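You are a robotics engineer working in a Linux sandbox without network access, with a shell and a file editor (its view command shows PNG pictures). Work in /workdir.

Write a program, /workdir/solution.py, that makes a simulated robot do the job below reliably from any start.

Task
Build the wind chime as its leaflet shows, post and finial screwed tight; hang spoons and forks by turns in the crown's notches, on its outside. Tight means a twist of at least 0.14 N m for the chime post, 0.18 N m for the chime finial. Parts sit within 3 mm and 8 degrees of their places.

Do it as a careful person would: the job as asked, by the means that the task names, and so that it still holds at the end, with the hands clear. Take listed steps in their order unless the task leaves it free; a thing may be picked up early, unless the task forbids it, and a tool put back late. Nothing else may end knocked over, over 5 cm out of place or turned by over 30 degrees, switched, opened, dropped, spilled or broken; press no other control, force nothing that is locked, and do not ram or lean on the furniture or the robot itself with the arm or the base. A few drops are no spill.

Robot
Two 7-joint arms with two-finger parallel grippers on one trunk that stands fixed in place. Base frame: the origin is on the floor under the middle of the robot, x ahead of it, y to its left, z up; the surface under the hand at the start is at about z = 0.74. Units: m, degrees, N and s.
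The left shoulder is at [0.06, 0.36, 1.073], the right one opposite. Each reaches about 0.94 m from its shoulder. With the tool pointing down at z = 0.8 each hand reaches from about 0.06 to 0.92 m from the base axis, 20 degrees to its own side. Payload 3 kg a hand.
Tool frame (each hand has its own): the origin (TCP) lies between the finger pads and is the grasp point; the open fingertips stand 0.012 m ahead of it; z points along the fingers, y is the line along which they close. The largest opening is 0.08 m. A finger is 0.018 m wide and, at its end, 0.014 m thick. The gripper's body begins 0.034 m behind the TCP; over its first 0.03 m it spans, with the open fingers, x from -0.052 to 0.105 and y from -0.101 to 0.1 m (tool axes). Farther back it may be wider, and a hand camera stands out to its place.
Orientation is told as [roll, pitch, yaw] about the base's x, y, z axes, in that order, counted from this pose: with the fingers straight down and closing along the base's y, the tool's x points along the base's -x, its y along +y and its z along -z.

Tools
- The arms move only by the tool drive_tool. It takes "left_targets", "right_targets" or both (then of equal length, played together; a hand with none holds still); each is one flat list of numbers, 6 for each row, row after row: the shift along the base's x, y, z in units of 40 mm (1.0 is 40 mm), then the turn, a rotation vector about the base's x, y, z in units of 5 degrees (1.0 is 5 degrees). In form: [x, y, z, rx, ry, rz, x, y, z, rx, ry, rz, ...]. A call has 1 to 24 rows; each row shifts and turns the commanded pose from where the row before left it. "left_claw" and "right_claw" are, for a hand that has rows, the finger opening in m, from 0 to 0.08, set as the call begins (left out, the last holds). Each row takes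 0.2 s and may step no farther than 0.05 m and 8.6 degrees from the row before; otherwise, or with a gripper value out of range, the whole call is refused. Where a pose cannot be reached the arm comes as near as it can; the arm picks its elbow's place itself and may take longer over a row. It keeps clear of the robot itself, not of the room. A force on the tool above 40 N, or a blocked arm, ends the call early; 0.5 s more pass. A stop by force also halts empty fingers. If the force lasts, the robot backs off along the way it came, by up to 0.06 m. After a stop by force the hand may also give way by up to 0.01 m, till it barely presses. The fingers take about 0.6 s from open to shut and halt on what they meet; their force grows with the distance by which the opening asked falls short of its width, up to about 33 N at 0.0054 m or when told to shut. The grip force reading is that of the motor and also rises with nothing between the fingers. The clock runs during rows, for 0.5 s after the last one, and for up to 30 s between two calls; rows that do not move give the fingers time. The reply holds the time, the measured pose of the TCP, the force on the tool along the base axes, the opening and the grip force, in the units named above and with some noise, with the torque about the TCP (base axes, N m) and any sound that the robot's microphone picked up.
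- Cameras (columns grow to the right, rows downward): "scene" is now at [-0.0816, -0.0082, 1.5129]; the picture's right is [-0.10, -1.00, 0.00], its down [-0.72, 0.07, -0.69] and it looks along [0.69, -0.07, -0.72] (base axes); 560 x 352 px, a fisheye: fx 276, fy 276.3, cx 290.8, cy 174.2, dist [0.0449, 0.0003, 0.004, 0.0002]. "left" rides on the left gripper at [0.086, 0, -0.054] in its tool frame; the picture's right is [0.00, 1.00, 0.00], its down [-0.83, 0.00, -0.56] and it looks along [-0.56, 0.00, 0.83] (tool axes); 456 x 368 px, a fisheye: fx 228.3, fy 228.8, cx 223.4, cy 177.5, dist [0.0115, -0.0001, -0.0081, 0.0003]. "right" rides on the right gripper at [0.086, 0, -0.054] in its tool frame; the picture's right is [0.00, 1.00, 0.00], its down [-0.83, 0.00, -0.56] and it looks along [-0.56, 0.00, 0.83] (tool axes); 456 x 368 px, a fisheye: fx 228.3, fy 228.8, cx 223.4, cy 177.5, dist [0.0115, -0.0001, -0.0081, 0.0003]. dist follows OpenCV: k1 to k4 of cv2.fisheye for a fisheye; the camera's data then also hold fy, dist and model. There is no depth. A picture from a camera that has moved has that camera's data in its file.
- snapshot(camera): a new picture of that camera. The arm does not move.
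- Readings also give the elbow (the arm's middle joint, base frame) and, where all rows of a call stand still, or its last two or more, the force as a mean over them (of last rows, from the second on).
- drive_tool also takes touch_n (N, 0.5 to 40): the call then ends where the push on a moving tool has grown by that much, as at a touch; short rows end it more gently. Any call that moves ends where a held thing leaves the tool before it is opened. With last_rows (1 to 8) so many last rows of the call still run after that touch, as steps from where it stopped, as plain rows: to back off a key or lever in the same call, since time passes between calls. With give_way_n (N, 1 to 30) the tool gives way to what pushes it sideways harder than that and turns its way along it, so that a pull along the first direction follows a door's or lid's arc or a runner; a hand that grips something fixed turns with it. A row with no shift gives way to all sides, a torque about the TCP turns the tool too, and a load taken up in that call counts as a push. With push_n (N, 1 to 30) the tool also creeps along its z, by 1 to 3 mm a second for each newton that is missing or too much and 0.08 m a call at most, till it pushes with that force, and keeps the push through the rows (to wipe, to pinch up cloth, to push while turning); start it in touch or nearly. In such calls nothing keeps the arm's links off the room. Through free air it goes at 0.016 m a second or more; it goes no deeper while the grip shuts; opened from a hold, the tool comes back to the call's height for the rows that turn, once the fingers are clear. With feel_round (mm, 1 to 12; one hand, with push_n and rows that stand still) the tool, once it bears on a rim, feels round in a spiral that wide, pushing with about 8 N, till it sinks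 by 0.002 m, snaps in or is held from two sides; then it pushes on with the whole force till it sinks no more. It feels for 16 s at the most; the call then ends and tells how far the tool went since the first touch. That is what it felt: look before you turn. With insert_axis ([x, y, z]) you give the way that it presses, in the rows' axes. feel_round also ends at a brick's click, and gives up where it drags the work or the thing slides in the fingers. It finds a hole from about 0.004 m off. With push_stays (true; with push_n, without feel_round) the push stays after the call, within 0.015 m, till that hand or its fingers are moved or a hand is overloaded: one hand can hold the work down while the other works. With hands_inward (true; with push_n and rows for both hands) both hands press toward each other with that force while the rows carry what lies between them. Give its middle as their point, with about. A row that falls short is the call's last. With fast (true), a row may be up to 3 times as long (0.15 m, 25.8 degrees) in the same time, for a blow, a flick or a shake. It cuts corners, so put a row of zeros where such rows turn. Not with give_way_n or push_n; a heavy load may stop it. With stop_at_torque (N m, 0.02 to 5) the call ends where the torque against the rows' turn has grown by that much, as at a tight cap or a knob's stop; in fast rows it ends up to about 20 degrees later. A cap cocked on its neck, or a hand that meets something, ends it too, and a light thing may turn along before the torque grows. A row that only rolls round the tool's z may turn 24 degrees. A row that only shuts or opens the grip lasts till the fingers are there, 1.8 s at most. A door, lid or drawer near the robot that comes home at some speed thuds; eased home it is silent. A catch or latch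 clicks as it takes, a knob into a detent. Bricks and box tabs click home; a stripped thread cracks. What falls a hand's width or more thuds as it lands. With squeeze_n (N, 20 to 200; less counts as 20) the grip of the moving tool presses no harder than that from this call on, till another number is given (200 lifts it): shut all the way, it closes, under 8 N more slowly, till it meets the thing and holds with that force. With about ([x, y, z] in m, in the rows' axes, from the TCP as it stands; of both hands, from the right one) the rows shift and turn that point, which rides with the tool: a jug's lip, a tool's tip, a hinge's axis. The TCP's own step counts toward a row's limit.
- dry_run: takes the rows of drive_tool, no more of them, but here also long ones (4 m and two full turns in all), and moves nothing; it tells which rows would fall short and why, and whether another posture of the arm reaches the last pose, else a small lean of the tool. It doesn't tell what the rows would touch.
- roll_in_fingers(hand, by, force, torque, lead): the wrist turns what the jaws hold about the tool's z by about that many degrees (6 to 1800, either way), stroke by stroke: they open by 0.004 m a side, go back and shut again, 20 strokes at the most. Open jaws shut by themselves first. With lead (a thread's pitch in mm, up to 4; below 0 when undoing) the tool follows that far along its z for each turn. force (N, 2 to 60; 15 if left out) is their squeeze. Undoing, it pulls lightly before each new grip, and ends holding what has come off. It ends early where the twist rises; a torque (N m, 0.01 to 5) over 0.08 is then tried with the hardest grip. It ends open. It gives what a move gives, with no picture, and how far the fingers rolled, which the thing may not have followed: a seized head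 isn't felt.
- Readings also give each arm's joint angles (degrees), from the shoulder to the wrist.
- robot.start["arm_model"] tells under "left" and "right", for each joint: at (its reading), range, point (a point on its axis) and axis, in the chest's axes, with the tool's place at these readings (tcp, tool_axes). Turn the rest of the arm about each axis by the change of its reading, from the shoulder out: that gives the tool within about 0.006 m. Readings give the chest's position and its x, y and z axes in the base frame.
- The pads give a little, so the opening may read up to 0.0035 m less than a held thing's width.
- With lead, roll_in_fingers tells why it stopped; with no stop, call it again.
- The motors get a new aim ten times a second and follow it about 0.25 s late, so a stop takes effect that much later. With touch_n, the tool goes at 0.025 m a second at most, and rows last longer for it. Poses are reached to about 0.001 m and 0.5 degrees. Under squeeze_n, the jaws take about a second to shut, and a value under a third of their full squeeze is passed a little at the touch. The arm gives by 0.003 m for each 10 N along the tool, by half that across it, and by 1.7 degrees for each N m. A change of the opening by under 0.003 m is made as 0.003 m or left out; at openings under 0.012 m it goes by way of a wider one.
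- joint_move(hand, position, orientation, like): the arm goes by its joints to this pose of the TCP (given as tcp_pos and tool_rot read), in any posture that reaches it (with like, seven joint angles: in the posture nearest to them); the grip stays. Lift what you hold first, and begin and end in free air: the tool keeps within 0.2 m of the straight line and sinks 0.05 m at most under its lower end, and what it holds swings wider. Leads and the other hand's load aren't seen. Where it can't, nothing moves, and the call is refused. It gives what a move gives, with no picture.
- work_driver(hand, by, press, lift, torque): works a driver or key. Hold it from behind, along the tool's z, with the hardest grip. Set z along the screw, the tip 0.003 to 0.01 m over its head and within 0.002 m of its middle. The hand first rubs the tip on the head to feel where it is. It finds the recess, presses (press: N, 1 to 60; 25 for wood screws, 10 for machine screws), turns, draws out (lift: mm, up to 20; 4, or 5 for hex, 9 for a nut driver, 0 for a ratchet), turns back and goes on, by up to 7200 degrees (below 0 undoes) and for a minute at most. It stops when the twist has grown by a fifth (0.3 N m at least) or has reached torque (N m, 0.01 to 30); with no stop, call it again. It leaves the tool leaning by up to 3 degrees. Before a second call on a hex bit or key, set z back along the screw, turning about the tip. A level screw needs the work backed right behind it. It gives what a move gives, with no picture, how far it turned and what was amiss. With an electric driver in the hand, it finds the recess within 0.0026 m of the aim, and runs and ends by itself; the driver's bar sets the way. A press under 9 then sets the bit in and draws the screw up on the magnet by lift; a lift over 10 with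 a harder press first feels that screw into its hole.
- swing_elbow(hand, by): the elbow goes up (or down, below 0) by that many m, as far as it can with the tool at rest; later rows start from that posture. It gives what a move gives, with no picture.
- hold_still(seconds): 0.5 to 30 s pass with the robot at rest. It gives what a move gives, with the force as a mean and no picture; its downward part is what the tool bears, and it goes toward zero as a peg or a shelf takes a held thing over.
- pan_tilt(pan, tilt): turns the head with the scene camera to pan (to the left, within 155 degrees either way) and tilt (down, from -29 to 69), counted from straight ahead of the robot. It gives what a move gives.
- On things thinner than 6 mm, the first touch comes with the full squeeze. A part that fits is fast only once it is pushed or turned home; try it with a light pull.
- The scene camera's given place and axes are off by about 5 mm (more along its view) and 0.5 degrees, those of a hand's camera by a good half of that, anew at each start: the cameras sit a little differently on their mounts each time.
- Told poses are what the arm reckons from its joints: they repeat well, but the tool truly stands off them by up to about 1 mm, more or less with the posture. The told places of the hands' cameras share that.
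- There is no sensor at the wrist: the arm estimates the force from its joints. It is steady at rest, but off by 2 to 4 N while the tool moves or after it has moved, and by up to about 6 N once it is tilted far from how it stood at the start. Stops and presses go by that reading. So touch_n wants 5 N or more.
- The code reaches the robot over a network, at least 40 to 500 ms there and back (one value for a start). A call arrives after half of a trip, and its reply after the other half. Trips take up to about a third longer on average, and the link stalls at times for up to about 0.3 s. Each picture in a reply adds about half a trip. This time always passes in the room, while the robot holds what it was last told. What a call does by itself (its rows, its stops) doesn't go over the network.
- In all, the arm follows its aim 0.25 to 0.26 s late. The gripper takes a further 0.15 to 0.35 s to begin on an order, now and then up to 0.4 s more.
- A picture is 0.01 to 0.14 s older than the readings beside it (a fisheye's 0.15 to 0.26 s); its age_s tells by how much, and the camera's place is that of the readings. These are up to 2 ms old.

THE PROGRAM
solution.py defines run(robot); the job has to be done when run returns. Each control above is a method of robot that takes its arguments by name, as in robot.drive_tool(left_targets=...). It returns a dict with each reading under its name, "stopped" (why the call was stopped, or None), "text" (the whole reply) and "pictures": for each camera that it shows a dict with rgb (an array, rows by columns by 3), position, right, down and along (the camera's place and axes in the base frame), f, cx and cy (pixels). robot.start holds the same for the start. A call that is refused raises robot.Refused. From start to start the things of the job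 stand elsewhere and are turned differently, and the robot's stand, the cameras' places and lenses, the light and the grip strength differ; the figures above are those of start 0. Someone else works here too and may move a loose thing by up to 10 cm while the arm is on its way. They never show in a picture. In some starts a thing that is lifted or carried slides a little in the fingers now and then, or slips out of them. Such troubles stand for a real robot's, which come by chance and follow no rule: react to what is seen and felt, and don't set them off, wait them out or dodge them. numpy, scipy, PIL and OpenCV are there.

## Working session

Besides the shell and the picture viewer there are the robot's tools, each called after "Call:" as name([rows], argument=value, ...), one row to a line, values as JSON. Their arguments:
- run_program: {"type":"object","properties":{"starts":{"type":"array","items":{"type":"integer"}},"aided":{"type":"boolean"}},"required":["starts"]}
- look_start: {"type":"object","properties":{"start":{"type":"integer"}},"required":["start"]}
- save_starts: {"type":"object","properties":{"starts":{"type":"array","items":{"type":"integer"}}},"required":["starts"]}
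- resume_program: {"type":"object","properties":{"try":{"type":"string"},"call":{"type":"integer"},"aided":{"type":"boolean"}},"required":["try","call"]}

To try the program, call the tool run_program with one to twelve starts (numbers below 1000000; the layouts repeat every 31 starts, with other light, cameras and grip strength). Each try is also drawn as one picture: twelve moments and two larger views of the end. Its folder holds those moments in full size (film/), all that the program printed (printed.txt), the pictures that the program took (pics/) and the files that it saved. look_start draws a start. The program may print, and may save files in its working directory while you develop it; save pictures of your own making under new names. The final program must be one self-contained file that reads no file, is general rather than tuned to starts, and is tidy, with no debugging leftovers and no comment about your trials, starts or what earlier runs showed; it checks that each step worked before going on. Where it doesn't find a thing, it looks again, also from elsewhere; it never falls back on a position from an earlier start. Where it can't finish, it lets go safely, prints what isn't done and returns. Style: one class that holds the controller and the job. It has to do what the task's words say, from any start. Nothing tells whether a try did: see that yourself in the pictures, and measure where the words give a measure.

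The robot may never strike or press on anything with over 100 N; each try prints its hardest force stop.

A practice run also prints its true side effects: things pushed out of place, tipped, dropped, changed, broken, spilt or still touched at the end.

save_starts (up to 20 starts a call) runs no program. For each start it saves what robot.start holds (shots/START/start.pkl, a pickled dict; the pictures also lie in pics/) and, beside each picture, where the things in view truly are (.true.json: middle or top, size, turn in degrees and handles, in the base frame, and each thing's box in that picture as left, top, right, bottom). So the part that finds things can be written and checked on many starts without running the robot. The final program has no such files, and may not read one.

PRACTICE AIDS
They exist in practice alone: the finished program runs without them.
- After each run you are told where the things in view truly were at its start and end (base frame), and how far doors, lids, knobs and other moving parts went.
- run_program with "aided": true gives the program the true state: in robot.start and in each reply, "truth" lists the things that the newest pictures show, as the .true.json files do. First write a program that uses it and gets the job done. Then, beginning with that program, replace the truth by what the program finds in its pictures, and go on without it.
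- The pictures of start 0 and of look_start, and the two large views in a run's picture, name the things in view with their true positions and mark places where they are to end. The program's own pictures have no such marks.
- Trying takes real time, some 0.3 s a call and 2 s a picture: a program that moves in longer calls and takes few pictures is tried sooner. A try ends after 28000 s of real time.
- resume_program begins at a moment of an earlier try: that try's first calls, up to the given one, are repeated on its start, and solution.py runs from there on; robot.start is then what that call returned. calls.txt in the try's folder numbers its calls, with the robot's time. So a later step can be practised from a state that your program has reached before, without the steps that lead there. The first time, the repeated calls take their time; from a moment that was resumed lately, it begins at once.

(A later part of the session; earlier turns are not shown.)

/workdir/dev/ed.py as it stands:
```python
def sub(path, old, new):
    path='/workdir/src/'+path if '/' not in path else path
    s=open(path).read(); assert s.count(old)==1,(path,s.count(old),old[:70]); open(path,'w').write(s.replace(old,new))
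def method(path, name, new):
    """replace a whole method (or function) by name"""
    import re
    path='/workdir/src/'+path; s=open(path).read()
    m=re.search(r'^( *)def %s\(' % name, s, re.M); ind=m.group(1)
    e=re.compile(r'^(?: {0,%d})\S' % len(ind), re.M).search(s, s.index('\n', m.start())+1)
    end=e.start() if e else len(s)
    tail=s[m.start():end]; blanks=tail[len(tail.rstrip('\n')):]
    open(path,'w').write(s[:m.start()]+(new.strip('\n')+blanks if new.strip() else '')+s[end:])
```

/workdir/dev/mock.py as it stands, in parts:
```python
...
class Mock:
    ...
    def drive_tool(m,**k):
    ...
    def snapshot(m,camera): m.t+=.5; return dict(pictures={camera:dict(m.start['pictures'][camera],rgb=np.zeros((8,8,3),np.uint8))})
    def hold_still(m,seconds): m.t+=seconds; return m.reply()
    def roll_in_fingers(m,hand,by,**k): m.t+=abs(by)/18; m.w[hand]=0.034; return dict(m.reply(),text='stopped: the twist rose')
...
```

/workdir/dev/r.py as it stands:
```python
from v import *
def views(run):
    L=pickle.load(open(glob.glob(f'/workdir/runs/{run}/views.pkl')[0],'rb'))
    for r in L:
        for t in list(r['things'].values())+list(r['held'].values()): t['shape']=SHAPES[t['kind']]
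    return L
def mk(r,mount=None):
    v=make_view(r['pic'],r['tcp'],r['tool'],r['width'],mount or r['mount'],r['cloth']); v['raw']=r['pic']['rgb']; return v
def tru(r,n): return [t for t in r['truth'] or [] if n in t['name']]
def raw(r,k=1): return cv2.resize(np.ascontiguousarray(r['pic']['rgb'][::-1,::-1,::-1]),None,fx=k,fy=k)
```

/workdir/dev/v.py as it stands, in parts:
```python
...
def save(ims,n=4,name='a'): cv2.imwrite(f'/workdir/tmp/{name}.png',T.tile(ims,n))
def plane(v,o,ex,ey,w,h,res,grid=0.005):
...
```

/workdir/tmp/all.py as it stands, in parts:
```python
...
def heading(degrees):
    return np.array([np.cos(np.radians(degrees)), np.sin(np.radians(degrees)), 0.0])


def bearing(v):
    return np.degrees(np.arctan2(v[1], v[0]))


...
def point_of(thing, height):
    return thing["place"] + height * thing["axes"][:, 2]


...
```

```bash
cd /workdir; cat > solution.py <<'E'
import numpy as np
def run(robot):
    def extra(r): return [l[:200] for l in r['text'].split('\n') if not l.startswith(('t:', 'left_', 'right_', 'chest', 'head', 'left joints'))]
    def yaws():
        r = robot.snapshot(camera='scene')
        return [(t['name'][-6:], t['yaw'], t['centre'][2]) for t in r['truth'] if t['name'][-4:] in ('foot', 'post', 'nial', 'rown')]
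    def tz(s=1.0):
        r = robot.hold_still(seconds=s); return r['left_ft_torque'][2]
    def rot(a, n=1, **k):
        return robot.drive_tool(left_targets=[0, 0, 0, 0, 0, a / 5 / n] * n + [0] * 6, **k)
    def grip(w, **k): return robot.drive_tool(left_targets=[0] * 30, left_claw=w, **k)
    print(yaws())
    r = robot.roll_in_fingers(hand='left', by=720, force=15, lead=1.25)
    print(r['t'], r['stopped'], extra(r), r['left_tcp_pos'], r['left_joint angles'][6]); print(yaws())
    q = r['left_joint angles'][6]
    r = rot(20 - q, 12) if q < -60 else r
    for sq in (20, 26, 200):
        rot(-4); base = [tz(), tz()]
        r = grip(0, squeeze_n=sq); r = grip(0)
        out = [tz()]
        for k in range(10):
            r = rot(-2); out.append(tz())
        g = r['left_grip_force']
        grip(0.036); print(sq, g, r['left_width'], base, out, [tz(), tz()], yaws())
E
```

```text
(no output)
```

Call:
resume_program(try="019_start0", call=499, aided=true)

```text
start 0: the program ran to its end; ended at 991 s after 94 calls; force stops 0; side effects: none; picture: runs/022_start0/film.png
truly, at the start (base frame, m): chime foot middle [0.718, -0.135, 0.757], turned 70.0 degrees; clapper disc middle [0.64, 0.195, 0.756], turned -90.0 degrees; copper tube middle [0.775, 0.215, 0.783], turned -90.0 degrees; chime bead middle [0.646, 0.282, 0.75], turned -10.0 degrees; copper crown middle [0.8, 0.09, 0.757], turned -90.0 degrees; chime bead middle [0.667, 0.327, 0.75], turned 177.0 degrees; chime dome middle [0.67, 0.065, 0.761], turned -90.0 degrees; chime spoon middle [0.702, -0.295, 0.831], turned -85.0 degrees; chime fork middle [0.784, -0.316, 0.831], turned -85.0 degrees; chime spoon middle [0.707, -0.349, 0.831], turned -85.0 degrees; chime fork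 middle [0.789, -0.37, 0.831], turned -85.0 degrees; chime spoon middle [0.711, -0.403, 0.831], turned -85.0 degrees; chime fork middle [0.794, -0.424, 0.831], turned -85.0 degrees; chime spoon middle [0.716, -0.457, 0.831], turned -85.0 degrees; chime fork middle [0.798, -0.478, 0.831], turned -85.0 degrees; chime post middle [0.845, 0.215, 0.864], turned -90.0 degrees
truly, at the end (base frame, m): chime foot middle [0.606, -0.079, 0.757], turned 52.0 degrees; clapper disc middle [0.606, -0.079, 0.82], turned 179.0 degrees; copper tube middle [0.605, -0.08, 0.863], turned -179.0 degrees; chime bead middle [0.606, -0.079, 0.908], turned 38.0 degrees; copper crown middle [0.606, -0.079, 0.927], turned -85.0 degrees; chime bead middle [0.606, -0.079, 0.946], turned 141.0 degrees; chime dome middle [0.605, -0.079, 0.969], turned -32.0 degrees; chime spoon middle [0.702, -0.295, 0.831], turned -85.0 degrees; chime fork middle [0.784, -0.316, 0.831], turned -85.0 degrees; chime spoon middle [0.707, -0.349, 0.831], turned -85.0 degrees; chime fork middle [0.789, -0.37, 0.831], turned -85.0 degrees; chime spoon middle [0.711, -0.403, 0.831], turned -85.0 degrees; chime fork middle [0.794, -0.424, 0.831], turned -85.0 degrees; chime spoon middle [0.716, -0.457, 0.831], turned -85.0 degrees; chime fork middle [0.798, -0.478, 0.831], turned -85.0 degrees; chime post middle [0.606, -0.079, 0.878], turned -130.0 degrees
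[('e foot', 52.0, 0.757), (' crown', -85.0, 0.927), ('e post', -130.0, 0.878)]
868.8 None ['fingers rolled: 720.0', 'strokes: 5'] [0.6058, -0.0787, 0.9968] -186.2
[('e foot', 52.0, 0.757), (' crown', -85.0, 0.927), ('e post', -130.0, 0.878)]
20 20.4 0.0253 [-0.01, -0.01] [0.0, -0.01, -0.01, -0.08, 0.0, -0.07, -0.07, -0.03, 0.09, 0.12, -0.02] [-0.02, -0.02] [('e foot', 52.0, 0.757), (' crown', -85.0, 0.927), ('e post', -130.0, 0.878)]
26 25.8 0.0253 [0.05, 0.05] [0.05, -0.02, 0.03, 0.07, 0.01, 0.04, 0.02, 0.02, 0.04, -0.17, -0.06] [-0.06, -0.06] [('e foot', 52.0, 0.757), (' crown', -85.0, 0.927), ('e post', -130.0, 0.878)]
200 32.8 0.0253 [0.06, 0.06] [0.06, -0.04, -0.06, -0.18, -0.06, -0.04, -0.03, -0.07, -0.12, -0.05, -0.03] [0.02, 0.02] [('e foot', 52.0, 0.757), (' crown', -85.0, 0.927), ('e post', -130.0, 0.878)]
```

```bash
cd /workdir; ls runs/022_start0 runs/022_start0/film; cd dev; python - <<'E'
from r import *
A=views('019_start0'); ims=[]
for i in (85,95,96,97):
    r=A[i]; v=mk(r); f=r['things']['foot']
    yaw=bearing(f['place']-v['eye'])
    ims.append(plane(v,point_of(f,0.25),heading(yaw-90),-UP,0.06,0.07,0.0002))
save(ims,4)
E
```

```text
runs/022_start0:
calls.txt
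film
film.png
pics
printed.txt
solution.py

runs/022_start0/film:
00_0s.png
01_37s.png
02_74s.png
03_111s.png
04_158s.png
05_283s.png
06_353s.png
07_490s.png
08_675s.png
09_818s.png
10_912s.png
11_991s.png
```

View /workdir/tmp/a.png

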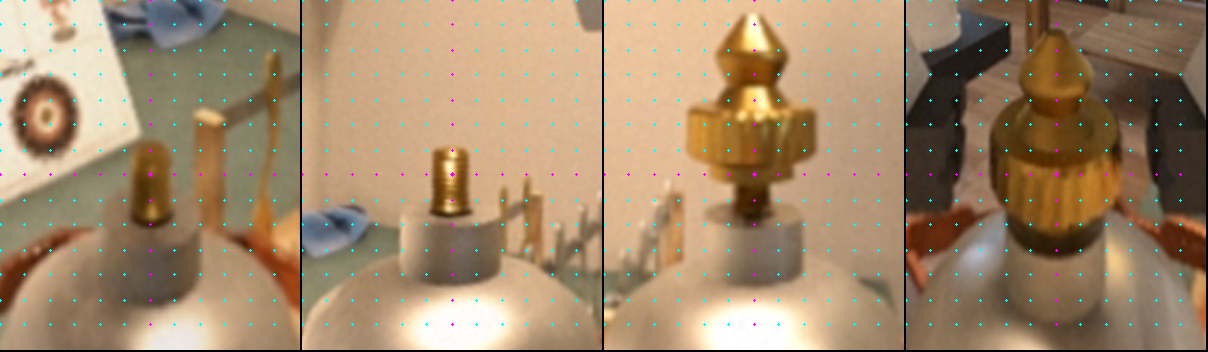

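View /workdir/runs/022_start0/film.png

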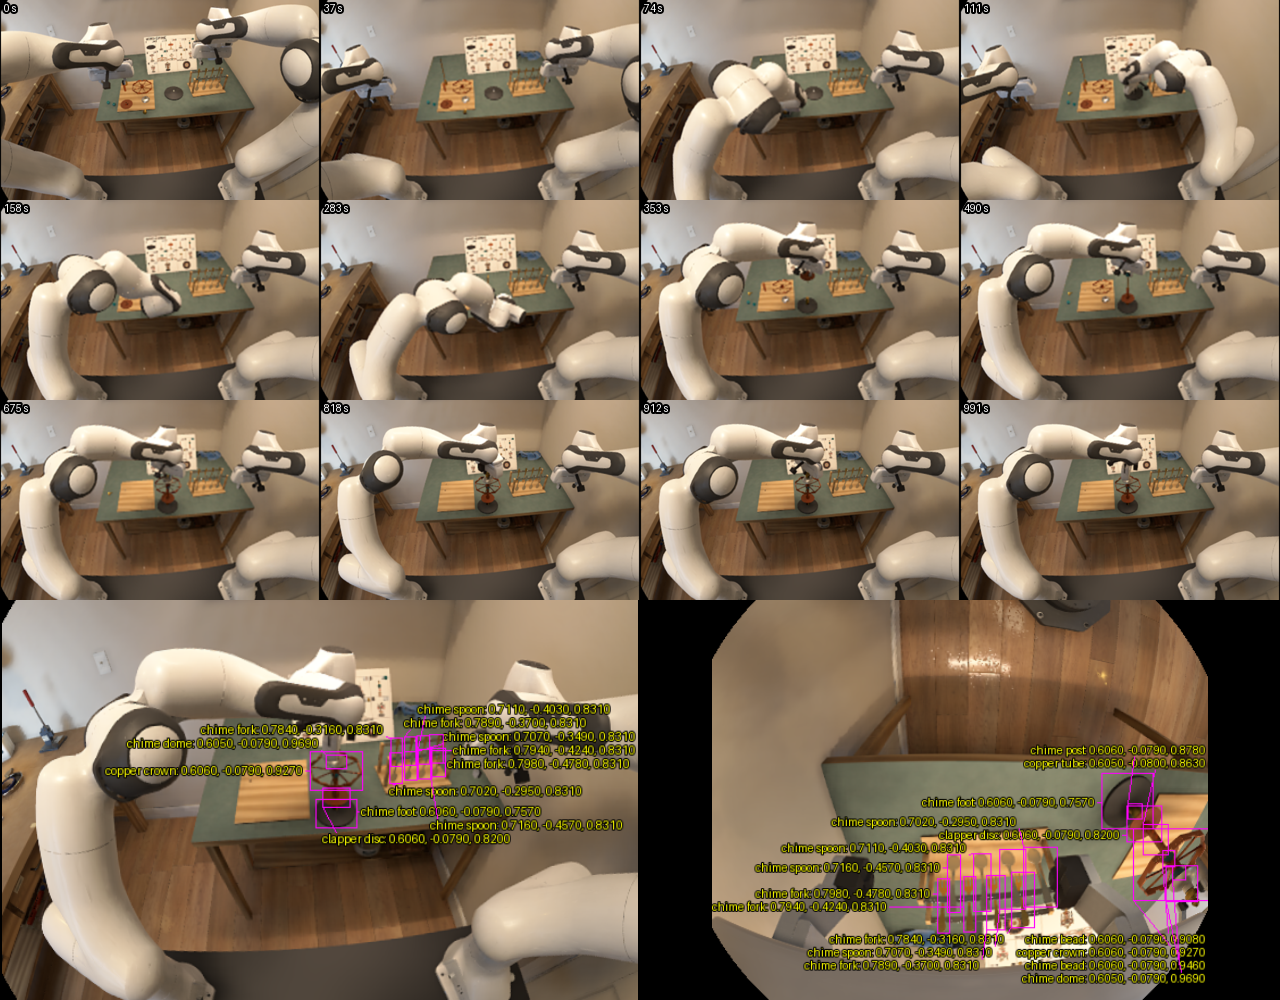

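```bash
cd /workdir; tail -1 runs/022_start0/calls.txt; cat > solution.py <<'E'
import numpy as np
def run(robot):
    def extra(r): return [l[:200] for l in r['text'].split('\n') if not l.startswith(('t:', 'left_', 'right_', 'chest', 'head', 'left joints'))]
    def yaws():
        r = robot.snapshot(camera='scene')
        return [(t['name'][-6:], t['yaw'], t['centre'][2]) for t in r['truth'] if t['name'][-4:] in ('foot', 'post', 'nial', 'rown')]
    def tz(s=1.0):
        r = robot.hold_still(seconds=s); return r['left_ft_torque'][2]
    def rot(a, n=1, **k):
        return robot.drive_tool(left_targets=[0, 0, 0, 0, 0, a / 5 / n] * n + [0] * 6, **k)
    def grip(w, **k): return robot.drive_tool(left_targets=[0] * 30, left_claw=w, **k)
    r = robot.roll_in_fingers(hand='left', by=720, force=15, lead=1.25)
    print(r['t'], r['stopped'], extra(r), r['left_tcp_pos'], r['left_joint angles'][6]); print(yaws())
    q = r['left_joint angles'][6]
    r = rot(20 - q, 12) if q < -60 else r
    for sq in (20, 26, 200):
        rot(-4); base = [tz(), tz()]
        r = grip(0, squeeze_n=sq); r = grip(0)
        out = [tz()]
        for k in range(10):
            r = rot(-3); out.append(tz())
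        g = r['left_grip_force']
        grip(0.036); print(sq, g, r['left_width'], base, out, [tz(), tz()], yaws())
E
```

```text
593 990.7 s snapshot
```

Call:
resume_program(try="022_start0", call=592, aided=true)

```text
start 0: the program ran to its end; ended at 1153 s after 92 calls; force stops 0; side effects: none; picture: runs/023_start0/film.png
truly, at the start (base frame, m): chime foot middle [0.718, -0.135, 0.757], turned 70.0 degrees; clapper disc middle [0.64, 0.195, 0.756], turned -90.0 degrees; copper tube middle [0.775, 0.215, 0.783], turned -90.0 degrees; chime bead middle [0.646, 0.282, 0.75], turned -10.0 degrees; copper crown middle [0.8, 0.09, 0.757], turned -90.0 degrees; chime bead middle [0.667, 0.327, 0.75], turned 177.0 degrees; chime dome middle [0.67, 0.065, 0.761], turned -90.0 degrees; chime spoon middle [0.702, -0.295, 0.831], turned -85.0 degrees; chime fork middle [0.784, -0.316, 0.831], turned -85.0 degrees; chime spoon middle [0.707, -0.349, 0.831], turned -85.0 degrees; chime fork middle [0.789, -0.37, 0.831], turned -85.0 degrees; chime spoon middle [0.711, -0.403, 0.831], turned -85.0 degrees; chime fork middle [0.794, -0.424, 0.831], turned -85.0 degrees; chime spoon middle [0.716, -0.457, 0.831], turned -85.0 degrees; chime fork middle [0.798, -0.478, 0.831], turned -85.0 degrees; chime post middle [0.845, 0.215, 0.864], turned -90.0 degrees
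truly, at the end (base frame, m): chime foot middle [0.606, -0.079, 0.757], turned 52.0 degrees; clapper disc middle [0.606, -0.08, 0.82], turned 175.0 degrees; copper tube middle [0.605, -0.08, 0.863], turned 177.0 degrees; chime bead middle [0.606, -0.079, 0.908], turned 32.0 degrees; copper crown middle [0.606, -0.079, 0.927], turned -92.0 degrees; chime bead middle [0.606, -0.08, 0.946], turned 132.0 degrees; chime dome middle [0.605, -0.079, 0.969], turned -43.0 degrees; chime spoon middle [0.702, -0.295, 0.831], turned -85.0 degrees; chime fork middle [0.784, -0.316, 0.831], turned -85.0 degrees; chime spoon middle [0.707, -0.349, 0.831], turned -85.0 degrees; chime fork middle [0.789, -0.37, 0.831], turned -85.0 degrees; chime spoon middle [0.711, -0.403, 0.831], turned -85.0 degrees; chime fork middle [0.794, -0.424, 0.831], turned -85.0 degrees; chime spoon middle [0.716, -0.457, 0.831], turned -85.0 degrees; chime fork middle [0.798, -0.478, 0.831], turned -85.0 degrees; chime post middle [0.606, -0.079, 0.878], turned -130.0 degrees
1034.1 it turns too hard, or the strokes slip, at about 0.33 N m ['fingers rolled: 345.0', 'strokes: 6', 'stopped: it turns too hard, or the strokes slip, at about 0.33 N m'] [0.6054, -0.0792, 0.9969] -43.0
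[('e foot', 52.0, 0.757), (' crown', -86.0, 0.927), ('e post', -130.0, 0.878)]
20 19.4 0.0252 [-0.01, 0.01] [0.06, -0.1, -0.01, 0.09, 0.07, 0.03, -0.12, 0.03, -0.07, 0.03, -0.05] [-0.14, -0.14] [('e foot', 52.0, 0.757), (' crown', -87.0, 0.927), ('e post', -130.0, 0.878)]
26 25.7 0.0253 [-0.1, -0.1] [-0.1, 0.01, -0.07, 0.03, -0.02, -0.05, 0.14, 0.09, 0.01, 0.04, -0.04] [-0.07, -0.07] [('e foot', 52.0, 0.757), (' crown', -89.0, 0.927), ('e post', -130.0, 0.878)]
200 33.2 0.025 [-0.14, -0.14] [-0.15, -0.09, 0.04, -0.03, 0.05, 0.04, 0.13, -0.01, 0.01, 0.02, -0.03] [-0.1, -0.11] [('e foot', 52.0, 0.757), (' crown', -92.0, 0.927), ('e post', -130.0, 0.878)]
```

```bash
cd /workdir
cat > solution.py <<'E'
import numpy as np
def run(robot):
    def extra(r): return [l[:200] for l in r['text'].split('\n') if not l.startswith(('t:', 'left_', 'right_', 'chest', 'head', 'left joints'))]
    def yaws():
        r = robot.snapshot(camera='left')
        return [(t['name'][-6:], t['yaw'], t['centre'][2]) for t in r['truth'] if t['name'][-4:] in ('foot', 'post', 'nial', 'rown')]
    def rot(a, n=1, **k):
        return robot.drive_tool(left_targets=[0, 0, 0, 0, 0, a / 5 / n] * n + [0] * 6, **k)
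    def grip(w, **k): return robot.drive_tool(left_targets=[0] * 30, left_claw=w, **k)
    print(yaws())
    for _ in range(3):
        r = robot.roll_in_fingers(hand='left', by=1080, force=8, lead=1.25)
        print(r['t'], extra(r), r['left_tcp_pos'], r['left_joint angles'][6]); print(yaws())
        if r['stopped']: break
    q = r['left_joint angles'][6]
    r = rot(20 - q, 12) if q < -60 else r
    for sq, n in ((20, 12), (20, 12), (20, 12), (20, 5), (20, 5), (200, 12), (200, 12), (200, 12), (200, 5)):
        r = grip(0, squeeze_n=sq); r = grip(0)
        r = rot(-40, n)
        g = r['left_grip_force'], r['left_ft_torque'][2]
        r = grip(0.036); print(sq, n, g, r['left_ft_torque'][2], yaws()); rot(40, 5)
E
```

```text
(no output)
```

Call:
resume_program(try="019_start5", call=537, aided=true)

```text
start 5: the program ran to its end; ended at 1072 s after 59 calls; force stops 3, the hardest at 51 N; side effects: none; picture: runs/024_start5/film.png
truly, at the start (base frame, m): chime foot middle [0.763, -0.027, 0.757], turned 87.0 degrees; clapper disc middle [0.596, 0.314, 0.756], turned -95.0 degrees; copper tube middle [0.772, 0.337, 0.783], turned -75.0 degrees; chime bead middle [0.672, 0.237, 0.758], turned 16.0 degrees; copper crown middle [0.827, 0.222, 0.757], turned -75.0 degrees; chime bead middle [0.716, 0.298, 0.758], turned -102.0 degrees; chime dome middle [0.708, 0.165, 0.761], turned -75.0 degrees; chime spoon middle [0.715, -0.178, 0.831], turned -95.0 degrees; chime fork middle [0.793, -0.212, 0.831], turned -95.0 degrees; chime spoon middle [0.711, -0.231, 0.831], turned -95.0 degrees; chime fork middle [0.788, -0.266, 0.831], turned -95.0 degrees; chime spoon middle [0.706, -0.285, 0.831], turned -95.0 degrees; chime fork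 middle [0.783, -0.32, 0.831], turned -95.0 degrees; chime spoon middle [0.701, -0.339, 0.831], turned -95.0 degrees; chime fork middle [0.779, -0.374, 0.831], turned -95.0 degrees; chime post middle [0.839, 0.355, 0.864], turned -75.0 degrees
truly, at the end (base frame, m): chime foot middle [0.6, 0.01, 0.757], turned 99.0 degrees; clapper disc middle [0.601, 0.01, 0.82], turned 151.0 degrees; copper tube middle [0.6, 0.01, 0.863], turned 161.0 degrees; chime bead middle [0.6, 0.009, 0.946], turned -33.0 degrees; copper crown middle [0.6, 0.01, 0.927], turned -104.0 degrees; chime bead middle [0.6, 0.01, 0.908], turned -155.0 degrees; chime dome middle [0.6, 0.01, 0.969], turned -141.0 degrees; chime spoon middle [0.715, -0.178, 0.831], turned -95.0 degrees; chime fork middle [0.793, -0.212, 0.831], turned -95.0 degrees; chime spoon middle [0.711, -0.231, 0.831], turned -95.0 degrees; chime fork middle [0.788, -0.266, 0.831], turned -95.0 degrees; chime spoon middle [0.706, -0.285, 0.831], turned -95.0 degrees; chime fork middle [0.783, -0.32, 0.831], turned -95.0 degrees; chime spoon middle [0.701, -0.339, 0.831], turned -95.0 degrees; chime fork middle [0.779, -0.374, 0.831], turned -95.0 degrees; chime post middle [0.6, 0.01, 0.878], turned -110.0 degrees
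[('e foot', 100.0, 0.757), (' crown', -78.0, 0.927), ('e post', -90.0, 0.878)]
930.6 ['stops so far: 3, the hardest at 51 N', 'fingers rolled: 900.0', 'strokes: 6'] [0.6003, 0.0102, 0.9969] -185.5
[('e foot', 100.0, 0.757), (' crown', -78.0, 0.927), ('e post', -90.0, 0.878)]
980.1 ['stops so far: 3, the hardest at 51 N', 'fingers rolled: 263.0', 'strokes: 6', 'stopped: it turns too hard, or the strokes slip, at about 0.33 N m'] [0.5998, 0.0105, 0.9967] 20.9
[('e foot', 100.0, 0.757), (' crown', -98.0, 0.927), ('e post', -109.0, 0.878)]
20 12 (20.0, 0.09) 0.01 [('e foot', 100.0, 0.757), (' crown', -99.0, 0.927), ('e post', -109.0, 0.878)]
20 12 (19.9, 0.08) 0.01 [('e foot', 100.0, 0.757), (' crown', -100.0, 0.927), ('e post', -109.0, 0.878)]
20 12 (19.6, 0.07) 0.06 [('e foot', 100.0, 0.757), (' crown', -100.0, 0.927), ('e post', -109.0, 0.878)]
20 5 (20.3, 0.08) 0.0 [('e foot', 100.0, 0.757), (' crown', -101.0, 0.927), ('e post', -109.0, 0.878)]
20 5 (19.9, 0.13) 0.02 [('e foot', 100.0, 0.757), (' crown', -101.0, 0.927), ('e post', -109.0, 0.878)]
200 12 (24.9, 0.14) -0.02 [('e foot', 100.0, 0.757), (' crown', -102.0, 0.927), ('e post', -109.0, 0.878)]
200 12 (25.3, 0.19) -0.02 [('e foot', 100.0, 0.757), (' crown', -103.0, 0.927), ('e post', -109.0, 0.878)]
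200 12 (25.1, 0.18) 0.02 [('e foot', 100.0, 0.757), (' crown', -103.0, 0.927), ('e post', -109.0, 0.878)]
200 5 (24.9, 0.08) 0.0 [('e foot', 99.0, 0.757), (' crown', -104.0, 0.927), ('e post', -110.0, 0.878)]
```

```bash
cd /workdir; tail -1 runs/024_start5/calls.txt; cat > solution.py <<'E'
import numpy as np
def run(robot):
    def yaws():
        r = robot.snapshot(camera='left')
        return [(t['name'][-6:], t['yaw'], t['centre'][2]) for t in r['truth'] if t['name'][-4:] in ('foot', 'post', 'nial', 'rown')]
    def up(d, n=1, z=0, **k): return robot.drive_tool(left_targets=[0, 0, d / 40 / n, 0, 0, 0] * n + [0] * 6 * z, **k)
    def grip(w, **k): return robot.drive_tool(left_targets=[0] * 30, left_claw=w, **k)
    def f(r): return (round(r['left_tcp_pos'][2] * 1000 % 100, 1), r['left_wrist_force'][2])
    r = grip(0.036)
    for sq in (20, 200):
        r = up(1004 - r['left_tcp_pos'][2] * 1000, 2)
        r = grip(0, squeeze_n=sq); r = grip(0); out = [f(r)]
        for k in range(4): out.append(f(up(-2.5)))
        out += [f(robot.hold_still(seconds=0.5)) for _ in range(3)]
        r = grip(0.036); print('down', sq, out, f(r))
        r = up(994 - r['left_tcp_pos'][2] * 1000, 2)
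        r = grip(0); r = grip(0); out = [f(r)]
        for k in range(4): out.append(f(up(2.0)))
        out += [f(robot.hold_still(seconds=0.5)) for _ in range(3)]
        y = yaws()
        out.append(f(up(-5, 3)))
        r = grip(0.036); print('up', sq, out, f(r), y)
E
```

```text
596 1071.8 s drive_tool
```

Call:
resume_program(try="024_start5", call=594, aided=true)

```text
start 5: the program ran to its end; ended at 1127 s after 49 calls; force stops 0; side effects: none; picture: runs/025_start5/film.png
truly, at the start (base frame, m): chime foot middle [0.763, -0.027, 0.757], turned 87.0 degrees; clapper disc middle [0.596, 0.314, 0.756], turned -95.0 degrees; copper tube middle [0.772, 0.337, 0.783], turned -75.0 degrees; chime bead middle [0.672, 0.237, 0.758], turned 16.0 degrees; copper crown middle [0.827, 0.222, 0.757], turned -75.0 degrees; chime bead middle [0.716, 0.298, 0.758], turned -102.0 degrees; chime dome middle [0.708, 0.165, 0.761], turned -75.0 degrees; chime spoon middle [0.715, -0.178, 0.831], turned -95.0 degrees; chime fork middle [0.793, -0.212, 0.831], turned -95.0 degrees; chime spoon middle [0.711, -0.231, 0.831], turned -95.0 degrees; chime fork middle [0.788, -0.266, 0.831], turned -95.0 degrees; chime spoon middle [0.706, -0.285, 0.831], turned -95.0 degrees; chime fork middle [0.783, -0.32, 0.831], turned -95.0 degrees; chime spoon middle [0.701, -0.339, 0.831], turned -95.0 degrees; chime fork middle [0.779, -0.374, 0.831], turned -95.0 degrees; chime post middle [0.839, 0.355, 0.864], turned -75.0 degrees
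truly, at the end (base frame, m): chime foot middle [0.6, 0.009, 0.757], turned 99.0 degrees; clapper disc middle [0.6, 0.01, 0.82], turned 150.0 degrees; copper tube middle [0.6, 0.01, 0.863], turned 161.0 degrees; chime bead middle [0.599, 0.009, 0.946], turned -33.0 degrees; copper crown middle [0.599, 0.009, 0.927], turned -105.0 degrees; chime bead middle [0.6, 0.009, 0.908], turned -156.0 degrees; chime dome middle [0.6, 0.009, 0.969], turned -141.0 degrees; chime spoon middle [0.715, -0.178, 0.831], turned -95.0 degrees; chime fork middle [0.793, -0.212, 0.831], turned -95.0 degrees; chime spoon middle [0.711, -0.231, 0.831], turned -95.0 degrees; chime fork middle [0.788, -0.266, 0.831], turned -95.0 degrees; chime spoon middle [0.706, -0.285, 0.831], turned -95.0 degrees; chime fork middle [0.783, -0.32, 0.831], turned -95.0 degrees; chime spoon middle [0.701, -0.339, 0.831], turned -95.0 degrees; chime fork middle [0.779, -0.374, 0.831], turned -95.0 degrees; chime post middle [0.6, 0.009, 0.878], turned -110.0 degrees
down 20 [(4.0, -1.2), (4.0, 2.9), (4.0, 9.1), (3.1, 11.5), (2.1, 16.4), (2.1, 16.5), (2.1, 16.4), (2.1, 16.4)] (2.1, -1.4)
up 20 [(86.0, -0.5), (86.0, -4.5), (86.0, -9.9), (86.4, -15.2), (86.5, -21.2), (86.5, -22.0), (86.5, -22.2), (86.5, -22.1), (86.3, -10.6)] (86.3, -2.7) [('e foot', 99.0, 0.757), (' crown', -105.0, 0.927), ('e post', -110.0, 0.879)]
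down 200 [(6.7, -3.1), (6.7, 1.2), (6.4, 7.2), (6.1, 11.4), (4.3, 15.3), (4.2, 15.2), (4.2, 15.3), (4.2, 15.2)] (4.2, -1.5)
up 200 [(86.2, 0.0), (86.2, -5.0), (86.2, -11.5), (86.2, -18.5), (87.0, -23.1), (87.2, -22.9), (87.2, -22.9), (87.2, -22.9), (86.5, -12.6)] (86.1, -0.7) [('e foot', 99.0, 0.758), (' crown', -105.0, 0.928), ('e post', -110.0, 0.879)]
```

```bash
cd /workdir; cat > solution.py <<'E'
import numpy as np
def run(robot):
    def yaws():
        r = robot.snapshot(camera='left')
        return [(t['name'][-6:], t['yaw']) for t in r['truth'] if t['name'][-4:] in ('foot', 'post', 'nial', 'rown')]
    def rot(a, n=1, **k):
        return robot.drive_tool(left_targets=[0, 0, 0, 0, 0, a / 5 / n] * n + [0] * 6, **k)
    def grip(w, **k): return robot.drive_tool(left_targets=[0] * 30, left_claw=w, **k)
    r = grip(0.036); y0 = r['left_tool_rot'][2] + 40; first = True
    def back(r):
        d = (y0 - r['left_tool_rot'][2] + 180) % 360 - 180
        return rot(d, 6)
    r = back(r)
    for sq, ths in ((0, (0.03, 0.05, 0.08, 0.11, 0.15, 0.2)), (20, (0.12, 0.16, 0.2, 0.24, 0.28, 0.32, 0.36, 0.42)), (200, (0.2, 0.25, 0.3, 0.35, 0.4, 0.45, 0.5))):
        out = []
        for th in ths:
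            if sq: grip(0, squeeze_n=sq); r = grip(0)
            a = r['left_tool_rot'][2]; t0 = r['left_ft_torque'][2]
            r = rot(-30, 20, stop_at_torque=th)
            if r['stopped'] and first: print(r['stopped'], '|', [l for l in r['text'].split('\n') if 'stopped' in l]); first = False
            t1 = r['left_ft_torque'][2]; b = r['left_tool_rot'][2]; s = bool(r['stopped'])
            if sq: r = grip(0.036)
            out.append((th, s, round((a - b) % 360), t0, t1, r['left_ft_torque'][2]))
            r = back(r)
        print(sq, out, yaws())
E
```

```text
(no output)
```

Call:
resume_program(try="024_start5", call=594, aided=true)

```text
start 5: the program ran to its end; ended at 1280 s after 92 calls; force stops 0; side effects: none; picture: runs/026_start5/film.png
truly, at the start (base frame, m): chime foot middle [0.763, -0.027, 0.757], turned 87.0 degrees; clapper disc middle [0.596, 0.314, 0.756], turned -95.0 degrees; copper tube middle [0.772, 0.337, 0.783], turned -75.0 degrees; chime bead middle [0.672, 0.237, 0.758], turned 16.0 degrees; copper crown middle [0.827, 0.222, 0.757], turned -75.0 degrees; chime bead middle [0.716, 0.298, 0.758], turned -102.0 degrees; chime dome middle [0.708, 0.165, 0.761], turned -75.0 degrees; chime spoon middle [0.715, -0.178, 0.831], turned -95.0 degrees; chime fork middle [0.793, -0.212, 0.831], turned -95.0 degrees; chime spoon middle [0.711, -0.231, 0.831], turned -95.0 degrees; chime fork middle [0.788, -0.266, 0.831], turned -95.0 degrees; chime spoon middle [0.706, -0.285, 0.831], turned -95.0 degrees; chime fork middle [0.783, -0.32, 0.831], turned -95.0 degrees; chime spoon middle [0.701, -0.339, 0.831], turned -95.0 degrees; chime fork middle [0.779, -0.374, 0.831], turned -95.0 degrees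; chime post middle [0.839, 0.355, 0.864], turned -75.0 degrees
truly, at the end (base frame, m): chime foot middle [0.6, 0.01, 0.757], turned 99.0 degrees; clapper disc middle [0.601, 0.01, 0.82], turned 149.0 degrees; copper tube middle [0.6, 0.01, 0.863], turned 159.0 degrees; chime bead middle [0.6, 0.009, 0.946], turned -39.0 degrees; copper crown middle [0.6, 0.01, 0.927], turned -109.0 degrees; chime bead middle [0.6, 0.01, 0.908], turned -159.0 degrees; chime dome middle [0.6, 0.01, 0.969], turned -148.0 degrees; chime spoon middle [0.715, -0.178, 0.831], turned -95.0 degrees; chime fork middle [0.793, -0.212, 0.831], turned -95.0 degrees; chime spoon middle [0.711, -0.231, 0.831], turned -95.0 degrees; chime fork middle [0.788, -0.266, 0.831], turned -95.0 degrees; chime spoon middle [0.706, -0.285, 0.831], turned -95.0 degrees; chime fork middle [0.783, -0.32, 0.831], turned -95.0 degrees; chime spoon middle [0.701, -0.339, 0.831], turned -95.0 degrees; chime fork middle [0.779, -0.374, 0.831], turned -95.0 degrees; chime post middle [0.6, 0.01, 0.878], turned -110.0 degrees
stopped in row 5 (left hand): the torque grew by the amount asked; the commanded pose is now the measured one | ['stopped in row 5 (left hand): the torque grew by the amount asked; the commanded pose is now the measured one']
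0 [(0.03, True, 5, -0.05, -0.02, -0.02), (0.05, True, 20, 0.01, -0.02, -0.02), (0.08, False, 30, -0.02, 0.04, 0.04), (0.11, False, 30, 0.05, -0.04, -0.04), (0.15, False, 30, -0.04, -0.01, -0.01), (0.2, False, 30, -0.05, -0.09, -0.09)] [('e foot', 99.0), (' crown', -104.0), ('e post', -110.0)]
20 [(0.12, True, 1, -0.07, -0.23, -0.11), (0.16, True, 1, -0.07, -0.22, -0.11), (0.2, True, 1, -0.12, -0.19, -0.08), (0.24, True, 9, -0.07, -0.14, 0.02), (0.28, True, 11, -0.05, -0.13, -0.07), (0.32, True, 4, -0.11, -0.06, 0.05), (0.36, True, 12, -0.05, -0.04, 0.0), (0.42, True, 15, -0.08, -0.02, 0.06)] [('e foot', 99.0), (' crown', -105.0), ('e post', -110.0)]
200 [(0.2, True, 1, -0.08, -0.09, 0.02), (0.25, True, 9, -0.02, -0.11, 0.03), (0.3, False, 30, 0.15, 0.07, -0.03), (0.35, False, 29, 0.04, 0.17, 0.01), (0.4, False, 30, -0.02, 0.14, -0.02), (0.45, False, 30, -0.02, 0.24, 0.06), (0.5, False, 30, -0.07, 0.19, 0.01)] [('e foot', 99.0), (' crown', -109.0), ('e post', -110.0)]
```

```bash
cd /workdir/dev; python -c "
from r import *
for run in ('019_start5','019_start7','019_start0','019_start3'):
    A=views(run); print(run,sum(bool(tru(r,'fin')) for r in A),len(A),[tru(r,'fin') for r in A if tru(r,'fin')][-1:], set(t['name'] for r in A for t in r['truth'] or []))"
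```

```text
019_start5 102 162 [[{'name': 'chime finial', 'centre': [0.6, 0.01, 1.002], 'size': [0.026, 0.026, 0.032], 'yaw': -142.0, 'tilt': 0, 'foot_top_z': [0.986, 1.018]}]] {'chime parts board', 'chime spoon', 'clapper disc', 'chime finial', 'wind chime leaflet', 'chime foot', 'chime fork', 'chime bead', 'chime post', 'cutlery stand', 'copper tube', 'chime dome', 'copper crown'}
019_start7 40 92 [[{'name': 'chime finial', 'centre': [0.745, 0.38, 0.756], 'size': [0.026, 0.026, 0.032], 'yaw': -92.0, 'tilt': 0, 'foot_top_z': [0.74, 0.772]}]] {'chime parts board', 'chime spoon', 'clapper disc', 'chime finial', 'chime foot', 'chime fork', 'chime bead', 'chime post', 'cutlery stand', 'copper tube', 'chime dome', 'copper crown'}
019_start0 66 162 [[{'name': 'chime finial', 'centre': [0.606, -0.079, 1.002], 'size': [0.026, 0.026, 0.032], 'yaw': 87.0, 'tilt': 0, 'foot_top_z': [0.986, 1.018]}]] {'chime parts board', 'chime spoon', 'clapper disc', 'chime finial', 'chime foot', 'chime fork', 'chime bead', 'chime post', 'cutlery stand', 'copper tube', 'chime dome', 'copper crown'}
019_start3 2 102 [[{'name': 'chime finial', 'centre': [0.53, -0.035, 0.751], 'size': [0.026, 0.026, 0.032], 'yaw': 66.0, 'tilt': 118, 'foot_top_z': [0.727, 0.774]}]] {'chime spoon', 'clapper disc', 'chime finial', 'chime foot', 'chime fork', 'chime bead', 'chime post', 'copper tube', 'chime dome', 'copper crown'}
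```

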